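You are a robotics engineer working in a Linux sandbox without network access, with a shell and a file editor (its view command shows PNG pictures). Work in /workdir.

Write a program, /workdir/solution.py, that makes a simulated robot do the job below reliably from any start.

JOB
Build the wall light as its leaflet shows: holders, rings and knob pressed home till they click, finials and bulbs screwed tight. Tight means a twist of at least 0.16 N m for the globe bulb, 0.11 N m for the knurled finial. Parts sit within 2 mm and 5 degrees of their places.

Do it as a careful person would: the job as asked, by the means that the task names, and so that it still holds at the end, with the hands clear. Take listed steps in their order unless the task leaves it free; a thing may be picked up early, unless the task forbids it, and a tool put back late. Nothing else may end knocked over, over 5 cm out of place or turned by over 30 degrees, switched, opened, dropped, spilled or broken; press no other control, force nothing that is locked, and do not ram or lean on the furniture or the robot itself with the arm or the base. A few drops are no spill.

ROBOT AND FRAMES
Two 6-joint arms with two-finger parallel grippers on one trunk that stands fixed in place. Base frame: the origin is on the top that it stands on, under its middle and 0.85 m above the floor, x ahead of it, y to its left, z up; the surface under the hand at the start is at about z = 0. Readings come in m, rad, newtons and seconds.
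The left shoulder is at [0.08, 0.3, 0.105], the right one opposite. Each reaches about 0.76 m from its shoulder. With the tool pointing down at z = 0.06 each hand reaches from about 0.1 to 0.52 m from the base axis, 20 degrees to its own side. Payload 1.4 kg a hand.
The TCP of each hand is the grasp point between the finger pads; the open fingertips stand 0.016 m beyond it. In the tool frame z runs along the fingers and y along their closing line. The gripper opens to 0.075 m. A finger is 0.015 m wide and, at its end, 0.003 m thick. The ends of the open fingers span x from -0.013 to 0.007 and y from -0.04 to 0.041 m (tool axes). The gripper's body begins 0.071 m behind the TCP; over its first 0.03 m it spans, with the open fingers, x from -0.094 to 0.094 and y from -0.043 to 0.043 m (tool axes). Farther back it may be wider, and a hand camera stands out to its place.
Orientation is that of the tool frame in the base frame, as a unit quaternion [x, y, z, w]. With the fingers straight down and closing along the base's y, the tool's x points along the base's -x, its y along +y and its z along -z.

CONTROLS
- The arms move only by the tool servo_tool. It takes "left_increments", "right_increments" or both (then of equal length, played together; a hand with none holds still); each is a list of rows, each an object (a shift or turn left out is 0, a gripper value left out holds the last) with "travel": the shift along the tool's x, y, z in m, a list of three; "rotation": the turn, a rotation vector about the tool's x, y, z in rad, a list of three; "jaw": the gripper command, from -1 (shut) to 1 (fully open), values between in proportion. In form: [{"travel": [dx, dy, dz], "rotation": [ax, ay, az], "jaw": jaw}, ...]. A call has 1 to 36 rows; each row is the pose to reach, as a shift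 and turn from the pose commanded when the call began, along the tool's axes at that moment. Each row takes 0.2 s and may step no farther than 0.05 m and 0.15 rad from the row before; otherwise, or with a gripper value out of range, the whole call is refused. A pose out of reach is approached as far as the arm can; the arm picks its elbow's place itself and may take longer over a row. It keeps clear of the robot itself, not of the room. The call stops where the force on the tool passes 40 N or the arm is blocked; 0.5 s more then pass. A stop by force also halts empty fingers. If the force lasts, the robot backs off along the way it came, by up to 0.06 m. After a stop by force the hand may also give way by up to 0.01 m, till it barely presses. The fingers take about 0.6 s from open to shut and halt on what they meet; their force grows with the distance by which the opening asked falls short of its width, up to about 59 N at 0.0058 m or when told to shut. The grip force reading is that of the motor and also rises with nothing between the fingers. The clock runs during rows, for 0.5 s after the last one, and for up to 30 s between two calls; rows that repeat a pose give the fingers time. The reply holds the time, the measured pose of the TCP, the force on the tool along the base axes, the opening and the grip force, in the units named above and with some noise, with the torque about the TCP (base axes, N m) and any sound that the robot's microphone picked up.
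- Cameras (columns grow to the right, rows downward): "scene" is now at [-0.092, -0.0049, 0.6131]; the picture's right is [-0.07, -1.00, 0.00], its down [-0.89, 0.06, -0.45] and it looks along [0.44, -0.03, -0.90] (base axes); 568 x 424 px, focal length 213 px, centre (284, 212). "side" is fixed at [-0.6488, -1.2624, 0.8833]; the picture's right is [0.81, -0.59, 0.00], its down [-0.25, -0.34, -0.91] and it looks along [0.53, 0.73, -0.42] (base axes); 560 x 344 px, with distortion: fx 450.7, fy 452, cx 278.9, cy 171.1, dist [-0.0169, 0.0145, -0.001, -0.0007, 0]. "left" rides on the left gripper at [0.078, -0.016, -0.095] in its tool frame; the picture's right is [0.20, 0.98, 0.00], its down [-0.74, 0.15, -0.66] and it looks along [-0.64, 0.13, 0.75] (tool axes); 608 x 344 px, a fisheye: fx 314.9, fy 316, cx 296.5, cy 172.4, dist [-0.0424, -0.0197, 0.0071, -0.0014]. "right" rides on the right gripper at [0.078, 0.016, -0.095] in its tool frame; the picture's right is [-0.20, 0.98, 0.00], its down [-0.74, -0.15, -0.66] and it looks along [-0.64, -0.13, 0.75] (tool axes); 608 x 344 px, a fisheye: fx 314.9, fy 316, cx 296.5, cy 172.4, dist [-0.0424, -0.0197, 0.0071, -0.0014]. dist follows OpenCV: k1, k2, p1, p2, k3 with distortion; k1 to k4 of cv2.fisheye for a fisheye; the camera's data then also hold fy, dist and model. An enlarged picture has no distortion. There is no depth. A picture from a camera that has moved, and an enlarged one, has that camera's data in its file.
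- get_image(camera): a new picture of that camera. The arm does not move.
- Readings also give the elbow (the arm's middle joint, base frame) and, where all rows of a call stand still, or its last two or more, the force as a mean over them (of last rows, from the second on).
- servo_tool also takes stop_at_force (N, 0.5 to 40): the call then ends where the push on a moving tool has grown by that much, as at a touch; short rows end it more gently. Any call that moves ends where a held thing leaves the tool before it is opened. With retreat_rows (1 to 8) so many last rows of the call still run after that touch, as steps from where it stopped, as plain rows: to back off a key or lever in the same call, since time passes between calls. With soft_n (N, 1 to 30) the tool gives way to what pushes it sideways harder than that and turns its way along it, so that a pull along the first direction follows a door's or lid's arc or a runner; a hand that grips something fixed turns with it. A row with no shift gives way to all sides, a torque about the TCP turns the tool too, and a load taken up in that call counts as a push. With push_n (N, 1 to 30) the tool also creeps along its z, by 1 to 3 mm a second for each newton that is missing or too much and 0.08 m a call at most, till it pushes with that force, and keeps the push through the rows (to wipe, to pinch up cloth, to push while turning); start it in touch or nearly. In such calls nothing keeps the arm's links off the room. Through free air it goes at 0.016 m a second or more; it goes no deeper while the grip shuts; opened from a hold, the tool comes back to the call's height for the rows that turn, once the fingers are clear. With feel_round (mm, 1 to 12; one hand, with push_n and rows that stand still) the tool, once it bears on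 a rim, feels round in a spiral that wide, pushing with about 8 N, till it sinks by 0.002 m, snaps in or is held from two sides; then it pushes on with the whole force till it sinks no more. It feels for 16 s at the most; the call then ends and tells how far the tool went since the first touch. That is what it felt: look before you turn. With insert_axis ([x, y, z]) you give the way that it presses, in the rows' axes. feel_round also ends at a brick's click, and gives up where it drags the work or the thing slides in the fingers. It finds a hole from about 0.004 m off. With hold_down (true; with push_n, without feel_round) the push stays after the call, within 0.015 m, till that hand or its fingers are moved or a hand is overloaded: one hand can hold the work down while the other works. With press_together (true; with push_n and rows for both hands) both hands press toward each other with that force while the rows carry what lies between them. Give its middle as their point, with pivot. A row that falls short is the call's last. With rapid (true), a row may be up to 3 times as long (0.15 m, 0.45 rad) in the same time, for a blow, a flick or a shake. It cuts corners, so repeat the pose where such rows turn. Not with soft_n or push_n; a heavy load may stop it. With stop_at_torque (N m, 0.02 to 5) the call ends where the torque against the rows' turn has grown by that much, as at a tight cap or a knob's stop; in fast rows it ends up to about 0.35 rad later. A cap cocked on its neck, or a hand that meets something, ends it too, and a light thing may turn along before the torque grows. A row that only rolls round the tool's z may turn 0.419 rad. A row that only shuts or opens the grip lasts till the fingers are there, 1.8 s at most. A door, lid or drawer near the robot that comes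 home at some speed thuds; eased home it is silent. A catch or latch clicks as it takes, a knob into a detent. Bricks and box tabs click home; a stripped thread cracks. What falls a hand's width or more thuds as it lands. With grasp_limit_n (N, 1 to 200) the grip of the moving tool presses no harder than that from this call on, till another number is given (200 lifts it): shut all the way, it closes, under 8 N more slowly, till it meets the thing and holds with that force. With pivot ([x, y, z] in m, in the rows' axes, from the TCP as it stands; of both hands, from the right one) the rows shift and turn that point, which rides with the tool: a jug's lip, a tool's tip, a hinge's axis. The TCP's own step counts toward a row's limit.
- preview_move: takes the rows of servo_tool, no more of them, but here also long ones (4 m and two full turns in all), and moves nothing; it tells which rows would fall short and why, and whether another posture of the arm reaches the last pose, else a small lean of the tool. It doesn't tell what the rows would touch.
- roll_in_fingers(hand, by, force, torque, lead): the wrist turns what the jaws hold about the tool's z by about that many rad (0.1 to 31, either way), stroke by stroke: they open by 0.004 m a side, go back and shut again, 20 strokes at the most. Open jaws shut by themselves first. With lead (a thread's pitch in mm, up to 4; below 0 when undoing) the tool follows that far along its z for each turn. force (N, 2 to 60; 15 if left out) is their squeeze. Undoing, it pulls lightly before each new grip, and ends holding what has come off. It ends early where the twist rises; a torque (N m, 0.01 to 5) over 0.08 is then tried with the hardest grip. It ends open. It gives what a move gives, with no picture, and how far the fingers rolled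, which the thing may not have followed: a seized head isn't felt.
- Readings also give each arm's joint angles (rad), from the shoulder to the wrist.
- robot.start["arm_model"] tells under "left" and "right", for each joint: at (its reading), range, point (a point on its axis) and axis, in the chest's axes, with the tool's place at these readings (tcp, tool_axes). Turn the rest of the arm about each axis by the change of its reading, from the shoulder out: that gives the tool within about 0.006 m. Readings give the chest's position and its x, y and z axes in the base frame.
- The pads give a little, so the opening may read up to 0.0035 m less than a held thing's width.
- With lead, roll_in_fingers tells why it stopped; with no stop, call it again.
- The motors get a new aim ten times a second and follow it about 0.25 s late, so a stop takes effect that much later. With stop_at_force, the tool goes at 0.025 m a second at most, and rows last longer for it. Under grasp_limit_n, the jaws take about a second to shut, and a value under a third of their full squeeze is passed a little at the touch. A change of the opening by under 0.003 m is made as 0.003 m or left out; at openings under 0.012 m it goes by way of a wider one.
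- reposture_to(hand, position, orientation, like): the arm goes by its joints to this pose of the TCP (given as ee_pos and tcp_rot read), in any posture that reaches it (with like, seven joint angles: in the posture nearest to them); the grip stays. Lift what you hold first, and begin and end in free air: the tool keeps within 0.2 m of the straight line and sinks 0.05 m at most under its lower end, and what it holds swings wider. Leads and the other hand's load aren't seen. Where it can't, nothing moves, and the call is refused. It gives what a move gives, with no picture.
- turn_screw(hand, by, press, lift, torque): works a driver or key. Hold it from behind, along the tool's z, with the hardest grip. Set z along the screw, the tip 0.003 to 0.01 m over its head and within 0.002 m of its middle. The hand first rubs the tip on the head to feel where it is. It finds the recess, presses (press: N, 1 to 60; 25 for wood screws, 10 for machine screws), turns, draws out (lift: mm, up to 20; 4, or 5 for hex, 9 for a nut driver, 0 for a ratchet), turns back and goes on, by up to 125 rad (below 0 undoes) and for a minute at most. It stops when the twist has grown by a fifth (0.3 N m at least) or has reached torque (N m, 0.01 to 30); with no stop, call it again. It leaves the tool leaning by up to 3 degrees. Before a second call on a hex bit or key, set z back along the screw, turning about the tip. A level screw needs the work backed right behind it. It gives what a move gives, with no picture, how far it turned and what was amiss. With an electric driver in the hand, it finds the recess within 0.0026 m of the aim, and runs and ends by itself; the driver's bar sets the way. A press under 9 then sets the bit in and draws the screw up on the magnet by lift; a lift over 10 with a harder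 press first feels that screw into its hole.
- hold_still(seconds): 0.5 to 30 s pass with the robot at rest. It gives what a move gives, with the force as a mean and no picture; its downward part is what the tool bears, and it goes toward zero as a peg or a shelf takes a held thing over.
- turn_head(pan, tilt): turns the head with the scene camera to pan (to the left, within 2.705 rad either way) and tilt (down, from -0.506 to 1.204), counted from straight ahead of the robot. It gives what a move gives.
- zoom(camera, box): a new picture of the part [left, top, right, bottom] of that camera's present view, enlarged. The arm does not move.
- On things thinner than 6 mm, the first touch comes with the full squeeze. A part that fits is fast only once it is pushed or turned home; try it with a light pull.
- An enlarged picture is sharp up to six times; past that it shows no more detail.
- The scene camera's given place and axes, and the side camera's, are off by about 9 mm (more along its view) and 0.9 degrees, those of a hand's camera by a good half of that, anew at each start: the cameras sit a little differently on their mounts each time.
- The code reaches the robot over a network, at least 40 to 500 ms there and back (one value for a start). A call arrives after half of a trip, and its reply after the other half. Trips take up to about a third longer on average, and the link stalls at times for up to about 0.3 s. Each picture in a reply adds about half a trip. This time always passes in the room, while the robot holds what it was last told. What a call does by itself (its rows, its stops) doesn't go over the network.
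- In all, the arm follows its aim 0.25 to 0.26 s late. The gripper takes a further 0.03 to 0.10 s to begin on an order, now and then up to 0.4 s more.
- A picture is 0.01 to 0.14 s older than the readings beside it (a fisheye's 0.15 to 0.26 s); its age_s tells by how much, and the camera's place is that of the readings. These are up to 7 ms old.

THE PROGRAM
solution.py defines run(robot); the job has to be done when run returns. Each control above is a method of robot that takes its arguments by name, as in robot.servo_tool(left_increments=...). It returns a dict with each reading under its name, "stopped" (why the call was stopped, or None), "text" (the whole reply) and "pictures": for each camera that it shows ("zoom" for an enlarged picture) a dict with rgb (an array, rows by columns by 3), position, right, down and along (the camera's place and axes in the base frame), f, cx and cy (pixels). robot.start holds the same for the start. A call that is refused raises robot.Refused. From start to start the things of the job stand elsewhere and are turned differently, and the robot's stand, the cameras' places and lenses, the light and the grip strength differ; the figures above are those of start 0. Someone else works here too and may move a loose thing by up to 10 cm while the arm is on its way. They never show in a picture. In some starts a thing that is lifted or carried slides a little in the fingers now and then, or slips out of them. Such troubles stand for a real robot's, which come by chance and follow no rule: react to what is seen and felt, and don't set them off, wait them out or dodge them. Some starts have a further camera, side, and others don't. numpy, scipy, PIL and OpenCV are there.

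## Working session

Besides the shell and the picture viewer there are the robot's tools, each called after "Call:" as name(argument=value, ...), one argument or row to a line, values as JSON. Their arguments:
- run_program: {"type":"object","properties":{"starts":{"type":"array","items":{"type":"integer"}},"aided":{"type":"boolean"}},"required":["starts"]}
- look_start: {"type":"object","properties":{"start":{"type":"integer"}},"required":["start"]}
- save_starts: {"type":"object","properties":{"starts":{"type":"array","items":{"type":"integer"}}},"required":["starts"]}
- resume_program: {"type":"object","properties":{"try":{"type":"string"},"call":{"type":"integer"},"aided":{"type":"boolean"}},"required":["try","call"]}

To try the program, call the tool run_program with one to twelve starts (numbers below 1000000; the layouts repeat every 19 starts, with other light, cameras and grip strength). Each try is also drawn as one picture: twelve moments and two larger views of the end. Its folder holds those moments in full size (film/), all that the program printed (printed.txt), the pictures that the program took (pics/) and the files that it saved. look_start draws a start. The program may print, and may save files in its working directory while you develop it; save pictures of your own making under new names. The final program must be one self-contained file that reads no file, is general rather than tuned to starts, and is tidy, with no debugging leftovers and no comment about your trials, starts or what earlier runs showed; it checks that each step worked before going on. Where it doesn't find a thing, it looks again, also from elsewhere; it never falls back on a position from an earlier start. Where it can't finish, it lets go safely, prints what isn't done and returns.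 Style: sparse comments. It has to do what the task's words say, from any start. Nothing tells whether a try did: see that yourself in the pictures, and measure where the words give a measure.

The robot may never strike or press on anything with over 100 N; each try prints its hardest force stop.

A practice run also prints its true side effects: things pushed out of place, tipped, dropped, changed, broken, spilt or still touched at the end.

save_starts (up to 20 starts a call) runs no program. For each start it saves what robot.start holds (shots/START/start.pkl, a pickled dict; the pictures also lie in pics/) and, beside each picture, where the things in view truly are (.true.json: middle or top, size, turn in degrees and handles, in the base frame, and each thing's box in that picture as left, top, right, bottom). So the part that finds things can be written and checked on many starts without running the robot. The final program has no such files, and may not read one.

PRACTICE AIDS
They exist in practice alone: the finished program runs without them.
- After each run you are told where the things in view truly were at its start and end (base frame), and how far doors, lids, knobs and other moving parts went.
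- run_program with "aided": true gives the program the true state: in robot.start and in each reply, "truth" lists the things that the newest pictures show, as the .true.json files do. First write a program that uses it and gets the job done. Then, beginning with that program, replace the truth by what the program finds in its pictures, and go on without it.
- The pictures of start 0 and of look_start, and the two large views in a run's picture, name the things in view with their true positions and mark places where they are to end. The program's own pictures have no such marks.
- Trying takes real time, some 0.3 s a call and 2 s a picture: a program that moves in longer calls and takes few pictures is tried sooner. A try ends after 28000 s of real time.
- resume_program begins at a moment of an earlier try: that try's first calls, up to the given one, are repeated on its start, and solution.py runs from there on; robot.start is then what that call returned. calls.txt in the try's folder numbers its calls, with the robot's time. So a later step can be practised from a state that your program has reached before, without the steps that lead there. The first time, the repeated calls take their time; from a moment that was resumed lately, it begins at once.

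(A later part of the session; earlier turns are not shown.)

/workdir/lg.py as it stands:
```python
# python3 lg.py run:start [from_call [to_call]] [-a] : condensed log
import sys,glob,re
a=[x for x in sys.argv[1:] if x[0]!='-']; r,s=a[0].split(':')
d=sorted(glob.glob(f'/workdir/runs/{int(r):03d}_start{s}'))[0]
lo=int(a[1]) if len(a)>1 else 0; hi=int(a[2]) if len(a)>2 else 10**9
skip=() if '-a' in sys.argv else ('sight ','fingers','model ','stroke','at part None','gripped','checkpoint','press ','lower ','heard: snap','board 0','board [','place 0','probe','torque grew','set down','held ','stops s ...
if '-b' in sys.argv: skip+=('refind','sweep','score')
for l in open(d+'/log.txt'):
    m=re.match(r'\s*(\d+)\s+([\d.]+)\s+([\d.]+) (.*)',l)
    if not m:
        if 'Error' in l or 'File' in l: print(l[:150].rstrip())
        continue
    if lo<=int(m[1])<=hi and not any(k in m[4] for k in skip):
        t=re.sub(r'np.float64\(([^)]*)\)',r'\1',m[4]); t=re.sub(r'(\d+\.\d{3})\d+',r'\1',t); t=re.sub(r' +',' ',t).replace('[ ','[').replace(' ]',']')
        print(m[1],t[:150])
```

```bash
cd /workdir && cat src/e_space.py src/g_survey.py
```

```text
# --------------------------------------------------------------- clearance

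def solid(T, half, round_xy=0.0, round_all=0.0, weight=1.0, wall=2.0):
    """A rounded box or tube; the gap to it counts weight times, so that floors may be neared."""
    return np.r_[T[:3, :3].ravel(), T[:3, 3], half, round_xy, round_all, weight, wall / 2]


def slab(T, low, high, weight=1.0):
    return solid(T @ pose(p=(vec(*low) + high) / 2), (vec(*high) - low) / 2, weight=weight)


def drum(T, r, low, high, weight=1.0, wall=2.0):
    return solid(T @ shift(z=(low + high) / 2), (0, 0, (high - low) / 2), r, 0, weight, wall)


def rod(a, b, r):
    return solid(along_axis(b - a + 1e-9, (a + b) / 2), (0, 0, norm(b - a) / 2), 0, r)


def finger_points():
    points = []
    for z in (15.5, 12, 8, 3, -4, -13, -22, -33, -46, -60):
        back = np.interp(z, (-60, -45, 15.5), (-94, -62, -10))
        thick = np.interp(z, (-60, -41, -13, 13), (27, 19.5, 7.8, 3.2))
        for x in np.linspace(back, 6.5, 4 + int((6.5 - back) / 20)):
            points += [(x, y, z, np.interp(z, (-60, -13, 8), (8, 2.5, 0))) for y in (0, thick)]
    return mm(*points)


FINGER = finger_points()
HAND = mm(*[(x, y, -86, 15) for x in (-80, -56, -32, -8) for y in (-29, 0, 29)],
          *[(-44, 0, z, 36) for z in (-122, -150, -178)], *[(x, 0, -122 + 0.1 * x, 15) for x in (5, 25, 45, 65)],
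          (88, -14, -112, 19), (88, 14, -112, 19))


class Space:
    """Solids to keep clear of."""
    FAR = 0.04

    def __init__(self, solids):
        s = np.array(solids, np.float32)
        self.turn, self.centre, self.half = s[:, :9].reshape(-1, 3, 3), s[:, 9:12], s[:, 12:15]
        self.round_xy, self.round_all, self.weight, self.wall = s[:, 15:].T
        size = self.half + self.round_all[:, None] + np.outer(self.round_xy, (1, 1, 0))
        size = (abs(self.turn) @ size[..., None])[..., 0] + self.FAR
        self.low, self.high = self.centre - size, self.centre + size

    def gap(self, balls):
        """The least gap to any of these balls (x, y, z, radius), up to FAR."""
        p, r = balls[:, :3].astype(np.float32), balls[:, 3:].astype(np.float32)
        near = np.flatnonzero(((p + r).max(0) > self.low).all(1) & ((p - r).min(0) < self.high).all(1))
        if not len(near):
            return self.FAR
        d = abs((p - self.centre[near, None]) @ self.turn[near]) - self.half[near, None]
        x, y, z = d[..., 0], d[..., 1], d[..., 2]
        flat = np.hypot(np.maximum(x, 0), np.maximum(y, 0)) + np.minimum(np.maximum(x, y), 0) - self.round_xy[near, None]
        flat = abs(flat + self.wall[near, None]) - self.wall[near, None]
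        d = np.hypot(np.maximum(flat, 0), np.maximum(z, 0)) + np.minimum(np.maximum(flat, z), 0) - r.T
        return min(self.FAR, float(((d.min(1) - self.round_all[near]) * self.weight[near]).min()))

    def hides(self, eye, point, radius=0.006):
        return self.gap(np.c_[np.linspace(eye, point + 0.022 * unit(eye - point), 14), np.full(14, radius)]) < 0

    def hand_gap(self, arm, q, opening, load=None, T=None):
        """The gap round the arm at q, where its tool is at T, with load's balls (in the tool's frame) in its fingers."""
        frames = _, elbow, wrist, centre, told = arm.chain.frames(q)
        T = arm.pose_at(q) if T is None else T
        motor = centre + 0.062 * cross(unit(centre - wrist), heading(math.pi / 2 - arm.chain.side * q[0]))
        fore = apply(T @ inv(told), [motor, centre, *wrist + np.outer((0, 0.25, 0.5), elbow - wrist)])
        balls = hand_balls(T, opening, load)
        hand, fingers = balls[:len(HAND)], balls[len(HAND):]
        return min(guard_gap(arm, frames, opening), arm.stand.gap(hand + (0, 0, 0, 0.01)), self.gap(fingers),
                   self.gap(np.concatenate([hand, np.column_stack([fore, (0.04,) * 5])])))


def hand_balls(T, opening, load=None):
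    tips = FINGER + (0, opening / 2, 0, 0)
    balls = np.concatenate([HAND, tips, tips * (1, -1, 1, 1)] + ([] if load is None else [load]))
    balls[:, :3] = apply(T, balls[:, :3])
    return balls


def mount_solids(foot):
    return [drum(foot, 0.05, 0, 0.14), slab(foot, mm(-35, -101, 0), mm(35, 101, 55))]


def guard_gap(arm, frames, opening):
    """Roughly the room left till the robot's own guard, which goes by the readings, stops the hand."""
    shoulder, elbow, _, _, T = frames
    x, y, _ = T[:3, 3] - 0.07 * T[:3, 2]
    if math.hypot(x - arm.chain.base[0], abs(y) - abs(arm.chain.base[1])) > 0.26 and math.hypot(x, y) > 0.22:
        return Space.FAR
    balls, upper = hand_balls(T, opening), elbow - shoulder
    d = balls[:, :3] - shoulder
    d -= np.outer(np.clip(d @ upper / (upper @ upper), 0, 1), upper)
    gap = min((np.linalg.norm(d, axis=1) - balls[:, 3]).min() - 0.03, arm.body.gap(balls))
    return Space.FAR if gap > 0.035 else 0.6 * (gap + 0.012)


def arm_solids(arm):
    shoulder, elbow, wrist, centre, T = arm.chain.frames(arm.q + arm.x[:6])
    p, T = apply(arm.mount, [shoulder, elbow, wrist, centre]), arm.mount @ T
    return [rod(a, b, 0.045) for a, b in zip(p, p[1:])] + [
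        slab(T, mm(-94, -62, -170), mm(8, 62, -45)), slab(T, mm(-62, -58, -45), mm(8, 58, 16)),
        slab(T, mm(0, -35, -135), mm(107, 35, -93))]


def tucked(waist):
    return vec(waist, -0.1, 1.55, 1.3, math.pi / 2, 0)


def route(arm, space, goal, opening, load=None, margin=0.02):
    """Joint waypoints from where the arm is to goal, or None."""
    start, levers = arm.q, vec(0.4, 0.45, 0.35, 0.24, 0.2, 0.12)
    length = lambda a, b: norm((a - b) * levers)
    ends = [(q, min(margin, space.hand_gap(arm, q, opening, load)) - 0.001) for q in (start, goal)]
    known = {}

    def clear(a, b):
        key = a.tobytes(), b.tobytes()
        if key not in known:
            steps = np.linspace(0, 1, 2 + int(length(a, b) / 0.008))
            known[key] = all(
                space.hand_gap(arm, q, opening, load) >= min(margin, *(g + 0.2 * length(q, e) for e, g in ends))
                for q in (a + s * (b - a) for s in np.r_[steps[::7], steps]))
        return known[key]

    def exits(q):
        T = arm.pose_at(q)
        lifts = [arm.solve(S, -0.3) for h in (0.03, 0.07) for S in (shift(z=h) @ T, T @ shift(z=-h))]
        lifts = [np.clip(v, arm.chain.low + 0.03, arm.chain.high - 0.03) for v in lifts if v is not None]
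        raised = [q - vec(0, a, b, 0, 0, 0) for a, b in ((0.12, 0), (0.28, 0), (0, 0.2), (0.15, 0.3))]
        return [q] + [v for v in lifts + raised + [tucked(q[0])] if arm.chain.margin(v) > 0.02]

    rng = np.random.default_rng(0)
    outs, ins = exits(start), exits(goal)
    middles = [tucked((start[0] + goal[0]) / 2) + rng.normal(size=6) * (0.3, 0.3, 0.3, 0.3, 0.4, 0.7) for _ in range(8)]
    paths = [[start, a, b, goal] for a in outs for b in ins]
    detours = [[start, a, m, b, goal] for m in middles if arm.chain.margin(m) > 0.05 for a in outs for b in ins]
    for group in (paths, detours):
        for path in sorted(group, key=lambda p: sum(length(a, b) + 0.01 * (a is not b) for a, b in zip(p, p[1:]))):
            if all(a is b or clear(a, b) for a, b in zip(path, path[1:])):
                return [b for a, b in zip(path, path[1:]) if a is not b]
    return None


# ------------------------------------------------------------------ survey

class Surveyor:
    """Gets the arms about, learns their errors and finds the parts."""

    def __init__(self, robot):
        self.robot = robot
        self.arms = [Arm(robot, name) for name in ('left', 'right')]
        self.bench = Bench(robot, self.arms)
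        self.rng, self.busy = np.random.default_rng(0), self.arms[0]

    def travel(self, arm, goal, margin=0.02, gap=None, rest=1, then=()):
        """Takes the arm round what is in its way; False where there is no way, or none onward to the postures then."""
        space, opening = self.bench.space(arm, [arm.held]), max(arm.opening, gap or 0)
        for least in (margin, margin / 2, 0.003):
            path = route(arm, space, goal, opening, arm.load(), least)
            if path:
                close = any(guard_gap(arm, arm.chain.frames(q), opening) < Space.FAR for q in (goal, *then))
                return (not close or arm.allows([*path, *then])) and not arm.follow(path, rest=rest, gap=gap)
        return False

    def park(self, arm):
        goal = tucked(-1.6 if arm.name == 'left' else -1.3)
        if abs(arm.q - goal).max() > 0.1 and not self.travel(arm, goal, 0.03):
            raise Trouble(f'the {arm.name} arm finds no way to its rest')

    def make_room(self, arm):
        """Gives this arm its turn; the stops of the other one may have changed its commanded pose."""
        if arm is not self.busy:
            self.park(self.busy)
            self.busy = arm
            arm.relax()

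    def stand_over(self, arm, point, distance, thing=None):
        """Goes where the hand's camera sees point over the fingers; a thing there is to show plainly, with one of its ends."""
        found, others = [], self.bench.space(arm, [thing])
        for lean in np.arange(-20, 41, 10) * RAD:
            for yaw in np.arange(24) * math.pi / 12:
                for far in (distance, 1.3 * distance):
                    T = tool_pose(point, yaw, lean) @ pose(p=-arm.eye[:3, 3] - far * vec(-0.37, 0, 0.93))
                    q = arm.solve(T, 0.06)
                    if q is not None:
                        eye, cost = apply(T, arm.eye[:3, 3]), abs(lean + 0.15) + 2 * far / distance + 0.25 * abs(q - arm.q).max()
                        if thing:
                            cost += sum(others.hides(eye, point, radius) for radius in (0.003, 0.012))
                            cost += 6 * (thing.kind in (HOLDER, KNOB)) * max(0, 0.5 - abs(unit(eye - point) @ thing.T[:3, 2]))
                        found.append((cost, q))
        space = self.bench.space(arm)
        clear = (q for _, q in sorted(found, key=lambda f: f[0]) if space.hand_gap(arm, q, 0.075) > 0.02)
        return any(self.travel(arm, q, gap=0.075, rest=2) for q in itertools.islice(clear, 3))

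    def view_from_hand(self, arm, point, radius):
        view = arm.look(point, radius)
        self.bench.mask(view, arm)
        return view

    def calibrate(self, arm, sights=11):
        """Looks at the board from the postures that tell most about the arm's errors; False where too few looks served."""
        bench, rng = self.bench, self.rng
        self.make_room(arm)
        arm.forget()
        space, centre = bench.space(arm), apply(bench.board, mm(0, 5, 20))
        postures = []
        for _ in range(20000):
            steep, bearing = rng.uniform(0.1, 0.95), rng.uniform(0, 2 * math.pi)
            sight = heading(bearing) * math.sin(steep) - EZ * math.cos(steep)
            aim = unit((rng.uniform(-0.45, -0.25), rng.uniform(-0.3, 0.3), 1))
            R = rot(sight * rng.uniform(0, 2 * math.pi)) @ between(aim, sight)
            q = arm.solve(pose(R, centre - sight * rng.uniform(0.24, 0.4) - R @ arm.eye[:3, 3]), 0.08)
            if q is not None and space.hand_gap(arm, q, 0.075) > 0.035:
                postures.append((q, adjoint(inv(bench.board)) @ arm.sensitivity(q)[1] / vec(6, 6, 8, 40, 25, 20)[:, None] * 1e4))
                if len(postures) == 200:
                    break
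        good, colours = 0, []
        for _ in range(2 * sights):
            if good == sights or not postures:
                break
            worth = [np.linalg.slogdet(np.eye(6) + A @ arm.cov @ A.T)[1] - 0.25 * abs(q - arm.q).max() for q, A in postures]
            if not self.travel(arm, postures.pop(int(np.argmax(worth)))[0], 0.03, gap=0.075, rest=2):
                continue
            view = self.view_from_hand(arm, centre, 0.15)
            fit = find(view, BOARD, bench.board, 1e-4 * np.eye(6), tries=12000 if good < 3 else 2000)
            log('sight', arm.name, fit and round(fit.quality, 2), fit and untwist(inv(bench.board) @ fit.T) * 1e3)
            if fit and fit.quality > 0.45:
                arm.learn(fit, bench.board)
                colours.append(view.wood_colour())
                good += 1
                if good in (3, 6, 9):
                    self.view_fingers(arm, (0.075, 0.04, 0.015)[good // 3 - 1])
        colours = [c for c in colours if c is not None]
        arm.wood = np.median(colours, 0) if colours else bench.wood
        log('model', arm.name, arm.x * 1e3, arm.wood)
        self.park(arm)
        return good >= 5

    def view_fingers(self, arm, gap):
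        if abs(gap - arm.opening) > 0.003:
            arm.play([arm.command] * 4, gap)
        view = arm.look(apply(arm.tool, mm(0, 0, -5)), 0.03 + gap / 2)
        view.blocked[:], view.cov = 0, np.zeros((6, 6))
        fit = find(view, finger_shape(arm.opening), view.T @ inv(arm.eye), np.linalg.cholesky(arm.cov[18:, 18:]) * 1.5)
        log('fingers', fit and round(fit.quality, 2), fit and untwist(arm.eye @ fit.C) * 1e3)
        if fit and fit.quality > 0.5:
            arm.learn(fit)

    def survey(self):
        bench = self.bench
        for arm in self.arms:
            self.park(arm)
        for _ in range(3):
            if bench.find_board() and all(map(self.calibrate, self.arms[::-1])) and (bench.track_board() or 1) < 0.004:
                break
        else:
            raise Trouble('the backboard is not to be seen')
        log('board', bench.board[:3, 3], bench.fix, [T[:2] for T, _, _ in bench.trays])
        self.overlook((PLATE, *ROUND_KINDS))
        high = bench.ends[1]
        for x, y in ((0.12, high - 0.05), (0.14, high - 0.22), (0.33, high - 0.08), (0.33, high - 0.2)):
            self.scan(vec(x, y, 0.01), (PLATE, *ROUND_KINDS) if x > 0.2 else ROUND_KINDS, widely=False)
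        for point in self.grid(vec(0.2, high - 0.13, 0)):
            if bench.missing(0.65):
                self.scan(point, bench.missing(0.65))
        bench.keep_best(spare=0)
        bench.surveyed = True

    def overlook(self, kinds):
        """Looks the bench over with the head."""
        self.park(self.busy)
        low, high = self.bench.ends
        for x, y in itertools.product((0.33, 0.11), np.linspace(high - 0.11, low + 0.11, 4)):
            self.bench.take_in(self.bench.look(vec(x, y, 0), 0.125), [k for k in kinds if k is not PLATE or x > 0.2])

    def scan(self, point, kinds, fallen=None, widely=True):
        """Looks round a point with the nearer hand."""
        arm = min(self.arms, key=lambda arm: norm(arm.foot[:2, 3] - point[:2]))
        self.make_room(arm)
        if self.stand_over(arm, point, 0.26):
            view = self.view_from_hand(arm, point, 0.13)
            self.bench.take_in(view, kinds, widely)
            if fallen and fallen.kind in self.bench.missing(0.7):
                self.bench.take_in_fallen(view, fallen)

    def grid(self, near):
        low, high = self.bench.ends
        points = [vec(x, y, 0.01) for x in (0.07, 0.22, 0.37) for y in np.linspace(low + 0.03, high - 0.03, 7)]
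        return sorted(points, key=lambda p: norm(p - near))

    def searches(self, kind, near, fallen):
        """Looks for a part ever farther from near; pauses before each look."""
        near, board = vec(*near[:2], 0.02), [apply(self.bench.board, (*at, 0.03)) for at in SEATS]
        yield
        self.scan(near, [kind], fallen)
        yield
        self.overlook([kind])
        for k, point in enumerate(sorted(board, key=lambda p: norm(p - near)) * bool(fallen) + self.grid(near)):
            yield
            self.scan(point, [kind], fallen if k < 8 else None)
```

```bash
cd /workdir && grep -n -B8 -A6 "pop" runs/044_start47/log.txt | cut -c1-200 | head -40; python3 lg.py 45:112 60 | cut -c1-230 | tail -120
```

```text
421- 758 1641.2 115.4 board 0.55 415 [-0.33  0.41  0.54 -2.29  2.92 -2.56]
422- 763 1649.6 115.5 probe [ 0.14 -0.25 16.92] [-0.81  0.35  1.76] 14.2 [-1.1 -1.3  2.2]
423- 765 1652.7 115.5 press 6 [-0.74 -0.31  1.04] [1.4 0.  7. ] 0.032
424- 766 1655.1 115.5 press 12 [-0.68 -0.55  0.01] [ 0.6 -1.  14.4] 0.032
425- 767 1658.6 115.5 press 18 [-1.55 -0.17 -0.75] [-0.5  0.2 16.5] 0.032
426- 768 1662.6 115.5    * servo_tool None ['heard: snap']
427- 768 1662.6 115.5 press 24 [-4.91  0.39 -4.91] [ 0.8 -0.7 20.3] 0.032
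428- 770 1670.9 115.5 release 0.0417 0.036
429: 771 1672.8 115.5    * servo_tool None ['heard: pop']
430- 772 1672.8 116.0 board 0.42 324 [-0.84  0.18 -0.1  -0.04  2.8  11.08]
431- 772 1672.8 116.1 place 0.26 48 False
432- 774 1677.9 116.6 board 0.58 662 [-0.4   1.19  0.2   1.3   1.22  2.55]
433- 774 1677.9 116.7 place 0.39 48 (array([ 0.51,  0.71, -7.2 , -3.37,  3.66,  0.  ]), array([0.57, 0.76]))
434- 774 1677.9 116.7 FAILED ring (0.08, 0.013) True
435- 776 1679.9 124.0 fallen 0.36 [358. 125.  41.] [-0.5  -0.79  0.35]; 0.36 [351. 130.  43.] [-0.36 -0.86  0.36]; 0.39 [357. 126.  42.] [-0.46 -0.82  0.32];
65 track 0.89 [-0.25 -0.31 -0.14 3.04 -2.59 0.43]
79  bulb [390.2 -133.3 57.4] axis [0.01 -0. 1.] score 0.88 sharp 1551 
79  bulb [387.1 -301.2 57.5] axis [0.01 -0.01 1.] score 0.90 sharp 1412 
79  bulb [421.2 -240.2 31.5] axis [-0.63 -0.67 0.38] score 0.97 sharp 1401 
79  finial [245. 500.6 14.7] axis [-0.98 0.18 0.09] score 0.79 sharp 2007 
79  finial [246.9 355.6 13.6] axis [-0.92 -0.39 0.09] score 0.89 sharp 1811 
79  holder [139.7 277. 12.6] axis [0.33 0.94 -0.01] score 1.00 sharp 1694 
79  holder [88.3 430.8 14.9] axis [0.49 0.87 -0.] score 1.00 sharp 2152 
79  holder [86.3 511.6 14.9] axis [0.99 0.13 -0.] score 1.00 sharp 1919 
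79  knob [151.4 471.7 9.9] axis [-0. -0. 1.] score 0.98 sharp 1848 
79  plate [412. 380.1 14.2] axis [0. 0. 1.] score 1.00 sharp 1854 
79  ring [296.1 -198.5 12.1] axis [-0. -0. 1.] score 0.75 sharp 1566 
79  ring [322.3 -141.8 12.1] axis [-0. -0. 1.] score 0.76 sharp 1567 
79  ring [305.3 -318.2 11.9] axis [0. -0. 1.] score 0.76 sharp 1472 
79  rosette [330.2 281.4 10.2] axis [-0. -0. 1.] score 0.89 sharp 1677 
79  rosette [247.9 423.4 11.9] axis [-0. -0. 1.] score 0.96 sharp 1684 
79  rosette [337.5 433.8 11.3] axis [-0. 0. 1.] score 0.99 sharp 1915 
79  shade [234.6 -131.2 10.8] axis [-0. 0. 1.] score 0.94 sharp 1732 
79  shade [230.9 -307.5 11.7] axis [-0. -0. 1.] score 0.77 sharp 1550 
79  shade [233. -219.5 10.8] axis [-0. -0. 1.] score 0.77 sharp 1618 
79 plan holder left cost 3.67 [86.26 511.6 14.89] lean 60 1.47 0.031 0.76 0.041 [200. 23.13 25.5] 0.001
81 refind holder [0.9, 0.91] [-0.14 1.76 1.14] [-0.99 -0.13 -0.] True
81 plan holder left cost 2.13 [86.12 513.36 16.02] lean 54 0.39 0.041 0.63 0.041 [360. 203.13 25.5] 0.001
83 refind holder [0.98] [-1.56 0.34 1.01] [-0.99 -0.13 -0.] False
95 release 0.037 0.037
96 plan holder left direct cost 0.04 [362.52 202.21 25.5] lean 0 0.03 0.041 0.01 0.041 [280.13 154.07 47.7] 0.001
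98 refind holder [0.91] [-0.94 -0.57 1.29] [0. -0. 1.] True
118 release 0.037 0.037
120 DONE holder (-0.08, 0.013) True
120 plan holder left cost 2.82 [88.33 430.78 14.87] lean 60 0.62 0.041 0.76 0.041 [200. 23.13 25.5] 0.001
123 refind holder [0.9, 0.92] [0.22 1.57 0.27] [-0.49 -0.87 -0.] True
123 plan holder left cost 4.15 [88.55 432.35 15.14] lean -108 0.25 0.041 0.08 0.041 [320. 363.13 17.5] 0.001
126 refind holder [1.0] [-0.9 -0.35 -0.06] [-0.49 -0.87 -0.03] False
129  * servo_tool None ["left hand out of reach, approached as far as the arm can: row 4 (row 4: the arm would meet the robot's body; short by 0.006 m and
130 at part out of reach [-0.34 -0.21 12.74] [-0.4 0.3 -0.1]
131 plan holder left cost 4.94 [87.66 432. 15.07] lean -102 0.48 0.035 0.04 0.041 [320. 363.13 17.5] 0.001
133 refind holder [0.9, 0.9] [1.6 0.11 0.03] [-0.49 -0.87 -0.] True
136 refind holder [1.0] [-0.82 0.12 0.06] [-0.49 -0.87 -0.02] True
148 release 0.037 0.037
149 plan holder left cost 3.27 [320.41 363.08 17.5] lean -48 0.41 0.041 0.99 0.041 [200. 23.13 25.5] 0.001
151 refind holder [0.92, 0.92] [0.79 -2.13 1.84] [-0.96 -0.28 -0.01] True
154 refind holder [0.93] [-0.58 -0.6 0.11] [-0.96 -0.28 -0.] True
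167 release 0.037 0.037
168 plan holder left direct cost 0.32 [200.65 25.5 25.5] lean 0 0.01 0.041 0.01 0.041 [318.92 84.44 47.7] 0.001
170 refind holder [0.47, 0.47] [0.58 0.28 0.94] [0. -0. 1.] True
192 straighten [-1.3 1.7 -1.8] [0. 0.02 0.04]
194 release 0.037 0.036
196 DONE holder (0.0, 0.013) True
196 plan holder left cost 4.83 [139.74 276.97 12.57] lean 60 2.64 0.031 0.75 0.041 [180. -36.87 25.5] -0.002
199 refind holder [1.0, 1.0] [-0.25 1.73 2.85] [0.32 0.95 0.01] False
200  * preview_move None ["left hand would fall short: row 21, 22, 23 (row 21: the arm would meet the robot's body; short by 0.026 m and 0.087 rad; no cle
200 plan holder left cost 7.03 [139.49 278.71 15.42] lean -78 3.14 0.031 0.04 0.041 [320. 363.13 17.5] -0.002
201  * preview_move None ["left hand would fall short: row 7, 8, 9, 10, 11 (row 7: the arm would meet the robot's body; short by 0.005 m and 0.052 rad; no
201 plan holder left cost 7.13 [139.49 278.71 15.42] lean -90 3.25 0.030 0.00 0.041 [320. 363.13 17.5] -0.002
202  * preview_move None ["left hand would fall short: row 4, 5, 6, 7, 8, 9, 10 (row 4: the arm would meet the robot's body; short by 0.007 m and 0.14 rad
202 plan holder left cost 7.16 [139.49 278.71 15.42] lean 66 2.66 0.031 0.34 0.041 [360. 203.13 12.5] -0.002
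203  * preview_move None ["left hand would fall short: row 20, 21, 22 (row 20: the arm would meet the robot's body; short by 0.017 m and 0.052 rad; no cle
203 plan holder left cost 7.23 [139.49 278.71 15.42] lean 78 2.87 0.031 0.22 0.041 [320. 363.13 17.5] -0.002
204  * preview_move None ["left hand would fall short: row 17, 18, 19, 20, 21, 22 (row 17: the arm would meet the robot's body; short by 0.004 m and 0.07 
204 plan holder left cost 7.74 [139.49 278.71 15.42] lean 90 3.19 0.030 0.41 0.041 [320. 363.13 17.5] -0.002
205  * preview_move None ["left hand would fall short: row 16, 17, 18, 19, 20, 21 (row 16: the arm would meet the robot's body; short by 0.008 m and 0.157
205 plan holder left cost 5.29 [139.49 278.71 15.42] lean 54 3.24 0.031 0.64 0.041 [360. 203.13 25.5] -0.005
206  * preview_move None ["left hand would fall short: row 21, 22, 23 (row 21: the arm would meet the robot's body; short by 0.027 m and 0.14 rad; no clea
206 plan holder left cost 7.27 [139.49 278.71 15.42] lean -102 3.34 0.031 0.04 0.041 [320. 363.13 17.5] -0.005
207  * preview_move None ["left hand would fall short: row 3, 4, 5, 6, 7, 8, 9, 10 (row 3: the arm would meet the robot's body; short by 0.004 m and 0.052
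207 plan holder right cost 7.74 [139.49 278.71 15.42] lean 120 3.57 0.031 0.31 0.041 [240. -16.87 12.5] -0.005
210  * preview_move None ['right hand would fall short: row 19, 20 (row 19: the arm would meet the other arm; short by 0.036 m and 0.052 rad; no clear pos
210 plan holder right cost 7.92 [139.49 278.71 15.42] lean 126 3.65 0.031 0.39 0.041 [240. -16.87 12.5] -0.005
211  * preview_move None ['right hand would fall short: row 19, 20 (row 19: the arm would meet the other arm; short by 0.036 m and 0.052 rad; no clear pos
211 plan holder left cost 8.57 [139.49 278.71 15.42] lean 90 4.01 0.067 0.14 0.067 [320. 363.13 17.5] -0.005
213  * preview_move None ["left hand would fall short: row 17, 18, 19 (row 17: the arm would meet the robot's body; short by 0.024 m and 0.07 rad; no clea
213 plan holder left cost 8.59 [139.49 278.71 15.42] lean -66 4.78 0.030 0.13 0.041 [320. 363.13 17.5] -0.005
214  * preview_move None ["left hand would fall short: row 23, 24, 25, 26, 27 (row 23: the arm would meet the robot's body; short by 0.011 m and 5.079 rad
214 plan holder right cost 8.74 [139.49 278.71 15.42] lean 132 4.21 0.031 0.44 0.041 [140. -96.87 12.5] -0.005
216  * preview_move None ['right hand would fall short: row 19, 20 (row 19: the arm would meet the other arm; short by 0.036 m and 0.052 rad; no clear pos
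216 plan holder left cost 8.91 [139.49 278.71 15.42] lean 102 3.50 0.031 0.77 0.041 [320. 363.13 17.5] -0.005
218  * preview_move None ["left hand would fall short: row 12, 13, 14 (row 12: the arm would meet the robot's body; short by 0.031 m and 0.105 rad; no cle
218 plan holder right cost 11.52 [139.49 278.71 15.42] lean 138 4.61 0.031 2.81 0.041 [140. -96.87 12.5] -0.005
220  * preview_move None ['right hand would fall short: row 19, 20 (row 19: the arm would meet the other arm; short by 0.035 m and 0.052 rad; no clear pos
220 no plan holder [array([139.49, 278.71, 15.42])]
221 no plan holder [array([139.49, 278.71, 15.42])]
296 plan holder left cost 4.59 [224.52 582.84 12.94] lean -90 0.78 0.031 0.00 0.041 [320. 363.13 17.5] 0.001
298 refind holder [0.11] [5.39 2.33 -0.54] [-1. 0.01 0.02] True
302 TROUBLE no holder is to be found
302  bulb [390.2 -133.3 57.4] axis [0.01 -0. 1.] score 0.88 sharp 1551 
302  bulb [387.1 -301.2 57.5] axis [0.01 -0.01 1.] score 0.90 sharp 1412 
302  bulb [421.2 -240.2 31.5] axis [-0.63 -0.67 0.38] score 0.97 sharp 1401 
302  finial [245. 500.6 14.7] axis [-0.98 0.18 0.09] score 0.79 sharp 2007 
302  finial [246.9 355.6 13.6] axis [-0.92 -0.39 0.09] score 0.89 sharp 1811 
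302  holder [139.5 278.7 15.4] axis [0.32 0.95 0.01] score 1.00 sharp 4929 
302  holder [318.7 84.4 47.7] axis [0. 0. 1.] score 0.81 sharp 5634 fitted
302  holder [280.2 154.5 47.7] axis [0. 0. 1.] score 0.91 sharp 5635 fitted
302  knob [151.4 471.7 9.9] axis [-0. -0. 1.] score 0.98 sharp 1848 
302  plate [412. 380.1 14.2] axis [0. 0. 1.] score 1.00 sharp 1854 
302  ring [296.1 -198.5 12.1] axis [-0. -0. 1.] score 0.75 sharp 1566 
302  ring [322.3 -141.8 12.1] axis [-0. -0. 1.] score 0.76 sharp 1567 
302  ring [305.3 -318.2 11.9] axis [0. -0. 1.] score 0.76 sharp 1472 
302  rosette [330.2 281.4 10.2] axis [-0. -0. 1.] score 0.89 sharp 1677 
302  rosette [247.9 423.4 11.9] axis [-0. -0. 1.] score 0.96 sharp 1684 
302  rosette [337.5 433.8 11.3] axis [-0. 0. 1.] score 0.99 sharp 1915 
302  shade [234.6 -131.2 10.8] axis [-0. 0. 1.] score 0.94 sharp 1732 
302  shade [230.9 -307.5 11.7] axis [-0. -0. 1.] score 0.77 sharp 1550 
302  shade [233. -219.5 10.8] axis [-0. -0. 1.] score 0.77 sharp 1618 
303 left: ['1 x holder', '1 x plate', '2 x finial', '3 x rosette', '3 x shade', '3 x ring', '3 x bulb', '1 x knob']
304 end
```

```bash
cd /workdir && python3 lg.py 45:111 715 | cut -c1-230 | head -75; grep -c LOST runs/045_start111/log.txt
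```

```text
747 release 0.027 0.027
749 DONE finial (0.04, 0.013) True
749 plan rosette left direct cost 0.22 [293.87 585.63 10.6] lean 0 0.00 0.060 0.07 0.060 [352.91 384.32 50.] 0.001
751 refind rosette [0.99] [-3.19 -0.47 1.] [0. 0. 1.] True
765 hover [0.02 0.28 32.05 0.67 -1.06 0.]
767 wiggle [30.2 24.2] [1.18 0.17 26.62] [-1.9 0. -0.9]
768 wiggle [24.2 15.13] [0.99 0.28 16.8] [2.1 0.5 0.9]
769 wiggle [15.13 6.07] [0.1 -0.36 7.37] [-1.2 0.1 0.1]
770 wiggle [6.07 -3.] [1.21 0.29 0.61] [2.3 2.1 2.6]
772 release 0.055 0.055
774 DONE rosette (-0.08, 0.013) True
774 plan rosette left direct cost 0.31 [296.3 487.54 10.76] lean 0 0.06 0.060 0.25 0.060 [354.21 304.72 50.] 0.001
776 refind rosette [0.96] [-6.99 0.74 1.31] [0. -0. 1.] True
789 hover [0.2 -0.16 33.05 2.16 -1.39 0.]
791 wiggle [30.2 24.2] [1.28 0.22 23.31] [-0.7 0.7 -1.2]
792 wiggle [24.2 15.13] [0.74 0.42 16.41] [0.8 -0.5 1.1]
793 wiggle [15.13 6.07] [0.12 0.47 4.87] [2.1 0.5 0.]
794 wiggle [6.07 -3.] [0.9 0.2 1.34] [2.3 -0.3 3.8]
796 release 0.055 0.055
798 DONE rosette (0.0, 0.013) True
798 plan rosette left direct cost 0.43 [309.06 691.32 10.24] lean 0 0.22 0.060 0.06 0.060 [356.06 224.42 50.] 0.001
800 refind rosette [0.97] [-2.71 -1.52 1.56] [0.01 -0. 1.] True
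812 LOST rosette 0.0 [399.59 351.91 126.8]
814 plan rosette left direct cost 3.27 [412.48 401.85 5.23] lean 24 2.12 0.060 0.44 0.060 [356.06 224.42 50.] -0.002
816 refind rosette [0.07] [0.57 0.91 0.16] [0. 0. 1.] True
827 no plan rosette [array([411.88, 402.48, 5.87])]
829 refind rosette [0.88, 0.88] [-0.17 -0.35 -0.16] [0. -0. 1.] True
829 no plan rosette [array([411.72, 402.13, 5.72])]
831 refind rosette [0.88, 0.88] [0.23 -0.05 0.01] [0. -0. 1.] True
833 fallen 0.97 [412. 403. 5.] [0.02 0.12 -0.99];
835 fallen 0.48 [324. 287. 61.] [0.96 0.03 -0.27];
837 fallen 0.90 [412. 403. 7.] [-0.01 -0.03 1.]; 0.63 [313. 297. 41.] [-1. -0.08 0.03];
837 plan rosette left cost 3.06 [312.81 297.4 40.72] lean -30 0.76 0.060 0.43 0.060 [260. 511.98 11.] 0.001
839 refind rosette [0.3] [6.51 -5.99 1.4] [-1. -0.02 0.05] True
841 fallen 0.88 [411. 403. 6.] [-0.02 0.1 -0.99]; 0.42 [309. 297. 41.] [-0.91 -0.09 -0.4];
852 fallen 0.92 [412. 402. 8.] [0.01 0.04 1.]; 0.41 [319. 300. 39.] [0.6 0.37 -0.71];
854 fallen 0.47 [324. 287. 61.] [0.96 0.02 -0.27];
856 fallen 0.93 [412. 403. 5.] [-0.01 0. 1.]; 0.45 [317. 298. 43.] [-0.97 -0.03 0.23];
858 fallen 0.89 [412. 402. 7.] [0.02 0.03 1.];
860 fallen
862 fallen
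864 fallen 1.00 [411. 403. 4.] [-0.11 -0.04 -0.99];
866 fallen
900 TROUBLE no rosette is to be found
900  bulb [389.4 79. 57.3] axis [0.02 0. 1.] score 0.85 sharp 1640 
900  bulb [390.4 -88.9 58.5] axis [0.01 0. 1.] score 0.88 sharp 1498 
900  bulb [419.2 -23.3 32.4] axis [-0.67 0.64 0.36] score 0.89 sharp 1441 
900  finial [353.1 344.4 69.] axis [0. 0. 1.] score 0.80 sharp 7086 fitted
900  finial [355.1 264.4 69.] axis [0. 0. 1.] score 0.86 sharp 7096 fitted
900  holder [352.1 384.4 47.7] axis [0. 0. 1.] score 0.59 sharp 5120 fitted
900  holder [354.1 304.4 47.7] axis [0. 0. 1.] score 0.93 sharp 5564 fitted
900  holder [356.1 224.4 47.7] axis [0. 0. 1.] score 0.96 sharp 5591 fitted
900  knob [223.6 679.7 16.3] axis [0. -0. 1.] score 0.98 sharp 1801 
900  plate [354.1 304.4 36.] axis [0. 0. 1.] score 0.95 sharp 2196 fitted
900  ring [311.9 102.5 12.5] axis [-0. -0. 1.] score 0.94 sharp 1730 
900  ring [327.6 -54.3 12.7] axis [-0. -0. 1.] score 0.76 sharp 1574 
900  ring [331.8 13.1 12.9] axis [-0. 0. 1.] score 0.98 sharp 1580 
900  rosette [354.1 304.4 50.] axis [0. 0. 1.] score 0.96 sharp 6685 fitted
900  rosette [352.1 384.4 50.] axis [0. 0. 1.] score 0.99 sharp 6640 fitted
900  rosette [411.9 402.1 5.7] axis [0. -0. 1.] score 0.88 sharp 7635 
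900  shade [232.9 77.5 12.2] axis [-0. 0. 1.] score 1.00 sharp 1834 
900  shade [233.6 -10.9 12.6] axis [-0. 0. 1.] score 0.76 sharp 1693 
900  shade [234.5 -99.4 12.8] axis [0. 0. 1.] score 0.92 sharp 1665 
901 left: ['1 x rosette', '3 x shade', '3 x ring', '3 x bulb', '1 x knob']
902 end
4
```

```bash
cd /workdir && cat src/f_bench.py
```

```text
# ------------------------------------------------------------------- bench

def levelled(T, z=0.0):
    return shift(T[0, 3], T[1, 3], z) @ spin(math.atan2(T[1, 0], T[0, 0]))


def within(T, half, xy):
    return (abs((np.asarray(xy) - T[:2, 3]) @ T[:2, :2]) < half).all(-1)


class Thing:
    """A part; place is its pose on the board once it is fitted."""

    def __init__(self, fit):
        self.kind, self.place, self.sure, self.strikes, self.turned = fit.kind, None, False, 0, 0.0
        self.seen(fit)

    def seen(self, fit):
        self.T, self.score, self.askew, self.sharpness = fit.T, fit.score, fit.askew, fit.view.f / norm(fit.C[:3, 3])
        self.sure = self.sure or fit.sure

    @property
    def fitted(self):
        return self.place is not None

    @property
    def likely(self):
        return self.score > 0.5 and self.strikes < 4

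    @property
    def centre(self):
        return self.kind.centre(self.T)

    @property
    def upright(self):
        return self.T[2, 2] > 0.9

    @property
    def capsized(self):
        return bool(self.T[2, 2] < -0.5)

    def solids(self):
        if self.kind is PLATE:
            return [slab(self.T, mm(-120, -28, 0), mm(120, 28, 16), 2)]
        if self.kind is BULB:
            return [drum(self.T, 0.01, 0, 0.03), solid(self.T @ shift(z=0.05), (0, 0, 0), 0, 0.024)]
        return [drum(self.T, *d, wall=0.003 if self.kind is SHADE else 2.0) for d in self.kind.drums]


class Bench:
    """What is known of the bench: the board, the trays and the parts, in the frame that the board anchors."""

    def __init__(self, robot, arms):
        self.robot, self.arms = robot, arms
        self.lens = robot.start['pictures']['scene']
        self.fix, self.wood, self.cov = np.eye(4), WOOD, np.zeros((6, 6))
        self.board, self.trays, self.things, self.surveyed = None, [], [], False

    def look(self, point=None, radius=0.0):
        """A picture from the head, enlarged round point."""
        if point is None:
            view = View(self.robot.get_image(camera='scene')['pictures']['scene'])
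        else:
            d = apply(inv(self.fix @ camera_pose(self.lens)), point)
            centre = np.clip(self.lens['f'] * d[:2] / d[2] + (self.lens['cx'], self.lens['cy']), 30, (538, 394))
            size = np.minimum(self.lens['f'] * radius / d[2] * vec(1.34, 1), np.minimum(centre, vec(568, 424) - centre))
            box = [int(round(v)) for v in np.r_[centre - size, centre + size]]
            view = View(self.robot.zoom(camera='scene', box=box)['pictures']['zoom'])
        view.T, view.cov, view.wood = self.fix @ view.told, self.cov, self.wood
        self.mask(view)
        return view

    def mask(self, view, own=None):
        """Blocks out the robot."""
        view.block([0 * EZ], 0.066)
        for arm in self.arms:
            shoulder, elbow, wrist, centre, T = arm.chain.frames(arm.q + arm.x[:6])
            links, T = apply(arm.mount, [arm.chain.base - 0.08 * EZ, shoulder, elbow, wrist, centre]), arm.mount @ T
            view.block(apply(arm.foot, mm(*[(x, s * y, z) for x in (-38, 38) for s in (-1, 1) for y, z in ((116, 0), (45, 80))])))
            for k, radius in enumerate((0.045, 0.038, 0.05, 0.045)[:2 if arm is own else 4]):
                view.block(links[k:k + 2], radius + 0.004)
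            if arm is not own:
                view.block(apply(T, np.r_[HAND[:, :3], mm((0, 45, 10), (0, -45, 10))]), 0.028)

    def find_board(self):
        """Finds the board from the head, and corrects that camera's pose by it."""
        wide = self.look()
        colour = wide.wood_colour()
        self.wood = wide.wood = self.wood if colour is None else colour
        seen, fits = [], []
        for T in board_guesses(wide):
            if all(norm(T[:3, 3] - p) > 0.06 for p in seen):
                seen.append(T[:3, 3])
                view = self.look(T[:3, 3], 0.17)
                spread = np.diag((0.012, 0.012, 0.008, 0.02, 0.02, 0.06))
                fits += filter(None, [find(view, BOARD, G, spread, tries=8000) for G in (T, T @ shift(y=0.026) @ spin(math.pi))])
                if any(f.quality > 0.6 for f in fits):
                    break
        fit = max(fits, key=lambda f: f.quality, default=None)
        if not fit or fit.quality < 0.45:
            return False
        doubt = adjoint(fit.view.T) * vec(0.005, 0.005, 0.008, 0.008, 0.008, 0.008)
        prior, A = doubt @ doubt.T, adjoint(inv(fit.T))[2:5]
        noise = 4 * np.linalg.inv(fit.info + np.eye(6))[2:5, 2:5] + np.diag(vec(1, 4, 2) ** 2) * 1e-6
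        gain = prior @ A.T @ np.linalg.inv(A @ prior @ A.T + noise)
        step = twist(-gain @ untwist(inv(levelled(fit.T)) @ fit.T)[2:5])
        self.fix, self.board = step @ self.fix, levelled(step @ fit.T)
        doubt = adjoint(self.board) * vec(0.001, 0.001, 0.0015, 0.004, 0.004, 0.002)
        self.cov = doubt @ doubt.T
        wide.T = self.fix @ wide.told
        self.find_trays(wide)
        return True

    def find_trays(self, wide):
        self.trays = []
        for side, (half, posts) in zip((1, -1), TRAYS):
            T = tray_guess(wide, half, lambda xy: side * (xy[..., 1] - self.board[1, 3]) > 0.1)
            fit = find(self.look(T[:3, 3], 0.16), tray_shape(half), T, np.diag((0.008, 0.008, 1e-4, 1e-4, 1e-4, 0.04)))
            self.trays.append((levelled(fit.T) if fit and fit.quality > 0.25 else T, half, posts))
        self.back = max(T[0, 3] + half[0] for T, half, _ in self.trays)
        self.ends = self.trays[1][0][1, 3] - self.trays[1][1][1], self.trays[0][0][1, 3] + self.trays[0][1][1]

    def track_board(self):
        """Finds the board anew from the head; gives how far it has been moved, or None."""
        view, shape, steps = self.look(self.board[:3, 3], 0.24), self.assembly(), np.arange(-2, 3) * 0.045
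        fit = find(view, shape, self.board, np.diag(vec(1, 1, 1, 2, 2, 4) * 1e-3))
        if not fit or fit.quality < 0.55:
            fits = [find(view, shape, shift(x, y) @ self.board, np.diag(vec(18, 18, 1, 2, 2, 150) * 1e-3), tries=8000)
                    for x in steps for y in steps]
            fit = max(filter(None, [fit, *fits]), key=lambda f: f.quality, default=None)
        log('track', fit and round(fit.quality, 2), fit and untwist(inv(self.board) @ fit.T) * 1e3)
        if not fit or fit.quality < 0.3:
            return None
        moved = norm(untwist(inv(self.board) @ levelled(fit.T)) * (1, 1, 0, 0, 0, 0.1))
        if moved > 0.004:
            self.move_board(levelled(fit.T))
        return moved

    @property
    def covered(self):
        return any(t.fitted and t.kind is PLATE for t in self.things)

    def floor(self, xy):
        if within(self.board @ shift(*SEATS[1]), (0.116, 0.024), xy):
            return PLATE_TOP if self.covered else SEAT_TOP
        if self.on_board(xy):
            return SLAB_TOP
        return TRAY_FLOOR if any(within(T, half, xy) for T, half, _ in self.trays) else 0.0

    def on_board(self, xy):
        return within(self.board, (0.135, 0.05), xy)

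    def open_ground(self, xy, more=0.0):
        """Where loose parts are likely to lie; more widens that toward the things beside the trays."""
        x, y, (low, high) = xy[..., 0], xy[..., 1], self.ends
        return ((x > -0.01 - more / 2) & (x < self.back + np.where(abs(y - self.board[1, 3]) < 0.17, 0.025, 0.005))
                & (y > low - more - np.where(x < 0.18, 0.06, 0.005)) & (y < high + more + np.where(x < 0.25, 0.06, 0.02))
                & ~self.on_board(xy) & ~sum(within(arm.foot, (0.045, 0.105), xy) for arm in self.arms).astype(bool))

    def outskirts(self, xy):
        return self.open_ground(xy, 0.1) & ~self.open_ground(xy)

    def move_board(self, T):
        self.board = T
        for thing in self.things:
            if thing.fitted:
                thing.T = T @ thing.place

    def assembly(self):
        """The board's shape with what is fitted to it."""
        fitted = [t for t in self.things if t.fitted]
        shape = board_shape(self.covered)
        for thing in fitted:
            shaded = thing.kind is ROSETTE and any(t.kind is SHADE and t.place[0, 3] == thing.place[0, 3] for t in fitted)
            shape.add(thing.kind.outside, *thing.place[:3, 3], edges=not shaded)
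        return shape

    def loose(self, kind=None):
        return [t for t in self.things if not t.fitted and kind in (None, t.kind)]

    def missing(self, least=0.5):
        known = [t.kind for t in self.things if t.fitted or (t.likely and t.score > least)]
        return [k for k in (PLATE, *ROUND_KINDS) if known.count(k) < k.count]

    def take_in(self, view, kinds, widely=False):
        """Adds the parts that a view shows on open ground; widely, also the plain ones among the other things."""
        found = []
        if PLATE in kinds:
            fits = [rest_fit(view, PLATE, shift(z=self.floor(T[:2, 3])) @ T, 0.008, 2000)
                    for T in plate_guesses(view, self.open_ground)]
            fits = [f for f in fits if f and f.score > 0.45 and not within(self.board, (0.13, 0.045), apply(f.T, PLATE.rim)[:, :2]).any()]
            found += sorted(fits, key=lambda f: -f.score)[:1]
        for kind in (k for k in ROUND_KINDS if k in kinds):
            taken = [(t.kind, t.T) for t in self.things if t.fitted or (t.kind not in kinds and t.score > 0.55)]
            taken += [(f.kind, f.T) for f in found if f.score > 0.65 or f.kind is PLATE]
            found += spot(view, kind, self.floor, self.open_ground, taken)
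            if widely:
                found += [f for f in spot(view, kind, self.floor, self.outskirts, taken, 5) if f.score > 0.63]
        self.enlist(found)

    def take_in_fallen(self, view, lost):
        """Adds what looks like a part that has fallen: it may lie askew, and on the board."""
        kind, among = lost.kind, [(self.assembly(), self.board)]
        view = view.without(*among[0])
        if kind is PLATE:
            found = [rest_fit(view, kind, levelled(lost.T, z), 0.02, 20000, among) for z in (0.01, 0.03, 0.05, 0.07)]
        else:
            taken = [(t.kind, t.T) for t in self.things if (t.kind.tint == kind.tint if t.fitted else t.likely)]
            allowed = lambda xy: self.open_ground(xy) | self.on_board(xy)
            found = spot(view, kind, self.floor, allowed, taken, 10, among)
        log('fallen', *('%.2f %s %s;' % (f.score, (kind.centre(f.T) * 1e3).round(), f.T[:3, 2]) for f in found if f))
        self.enlist(f for f in found if f and f.score > 0.55)

    def enlist(self, fits):
        """Of two parts that claim one place, the better or closer seen stays."""
        news = sorted(map(Thing, fits), key=lambda t: t.score)
        holes = [apply(T, (x, y, 0)) for T, _, posts in self.trays for x, y, r, _ in posts if r > 0.01]
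        holes += [apply(t.T, (x, 0, 0)) for t in self.loose() + news if t.kind is PLATE for x, _ in SEATS]
        false = lambda t: t.kind.tint == 'black' and any(norm((t.centre - p)[:2]) < 0.015 for p in holes)
        self.things = [t for t in self.things if t.fitted or not false(t)]
        for new in itertools.filterfalse(false, news):
            rivals = [t for t in self.loose() if self.clash(t, new)]
            if (all(new.score + 0.15 * math.log(new.sharpness / t.sharpness) > t.score for t in rivals)
                    and all(norm(t.centre - new.centre) > 0.012 for t in self.things if t.fitted and t.kind is new.kind)):
                self.things = [t for t in self.things if t not in rivals] + [new]
        self.keep_best(spare=1)

    def keep_best(self, spare):
        for kind in (PLATE, *ROUND_KINDS):
            ranked = sorted((t for t in self.things if t.kind is kind), key=lambda t: -t.score * t.likely - t.fitted)
            self.things = [t for t in self.things if t not in ranked[kind.count + spare:]]

    @staticmethod
    def clash(a, b):
        if PLATE in (a.kind, b.kind):
            plate, other = (a, b) if a.kind is PLATE else (b, a)
            return bool(within(plate.T, (0.12, 0.028), other.centre[:2]))
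        return norm((a.centre - b.centre)[:2]) < (1.3 if a.kind is b.kind is BULB else 0.8) * (
            a.kind.radius + b.kind.radius) / (1 + (a.kind is b.kind is BULB) / 2)

    def cluttered(self, x0, y0, x1, y1, height):
        """Solids for a zone where other things stand; a part that lies in it has some room round it."""
        boxes = [(x0, y0, x1, y1)]
        for x, y, _ in (t.centre for t in self.loose() if t.likely):
            if x0 - 0.01 < x < x1 + 0.01 and y0 - 0.01 < y < y1 + 0.01:
                left, right = max(x0, x - 0.04), min(x1, x + 0.04)
                boxes = [(x0, y0, left, y1), (right, y0, x1, y1), (left, y0, right, y - 0.04), (left, y + 0.04, right, y1)]
        return [slab(np.eye(4), (a, b, 0), (c, d, height)) for a, b, c, d in boxes if a < c and b < d]

    def furniture(self):
        """What stands on the bench besides the parts. Appliances stand behind the trays, and other things beside them."""
        world = np.eye(4)
        solids = [rod(0 * EZ, vec(*self.lens['position']), 0.04), drum(world, 0.06, 0, 0.04),
                  slab(world, (0.64, -1, 0), (1, 1, 0.8)), *(s for arm in self.arms for s in mount_solids(arm.foot))]
        if self.board is None:
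            return solids + [slab(world, (0.45, -1, 0), (1, 1, 0.2))]
        low, high = self.ends
        solids += [slab(world, (self.back + 0.025, -1, 0), (1, 1, 0.045)),
                   slab(world, (self.back + 0.025, -1, 0), (1, self.trays[0][0][1, 3] - 0.17, 0.1)),
                   slab(world, (self.back + 0.06, -1, 0), (1, 1, 0.1)),
                   slab(world, (self.back + 0.01, -1, 0), (1, low + 0.03, 0.25)),
                   slab(world, (self.back + 0.01, high + 0.03, 0), (1, 1, 0.25)),
                   *self.cluttered(0.2, -1, 1, low - 0.004, 0.025), *self.cluttered(0.2, high + 0.03, 1, 1, 0.03),
                   *self.cluttered(-1, high + 0.09, 1, 1, 0.04),
                   slab(self.board, mm(-135, -50, 0), mm(135, 50, 20), 2),
                   solid(self.board @ shift(*SEATS[1], BOX_TOP / 2), (0.116, 0.024, BOX_TOP / 2), weight=2, wall=0.003),
                   drum(self.board @ shift(*SHAFT), 0.003, 0, SHAFT_TOP)]
        solids += [drum(self.board @ shift(*at), 0.016, 0, SEAT_TOP, 2) for at in SEATS]
        solids += [drum(self.board @ shift(*at), 0.003, 0, STUD_TOP) for at in STUDS]
        return solids + [drum(T @ shift(x, y), r, 0, TRAY_FLOOR + h, 2) for T, _, posts in self.trays for x, y, r, h in posts]

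    def space(self, arm, without=(), others=True):
        """What this arm has to keep clear of; till the parts are known, that is all that is low."""
        solids = [slab(np.eye(4), (-1, -1, -0.1), (1, 1, 0.0 if self.surveyed else 0.085), 4 if self.surveyed else 1)]
        solids += [s for other in self.arms if others and other is not arm for s in arm_solids(other)]
        for T, (a, b), _ in self.trays:
            solids.append(slab(T, (-a, -b, 0), (a, b, TRAY_FLOOR), 4))
            solids += [slab(T @ spin(k * math.pi / 2), (w - 0.004, -d, 0), (w + 0.001, d, 0.012), 3)
                       for k, (w, d) in enumerate(((a, b), (b, a)) * 2)]
        return Space(solids + self.furniture() + [s for t in self.things if t not in without for s in t.solids()])
```

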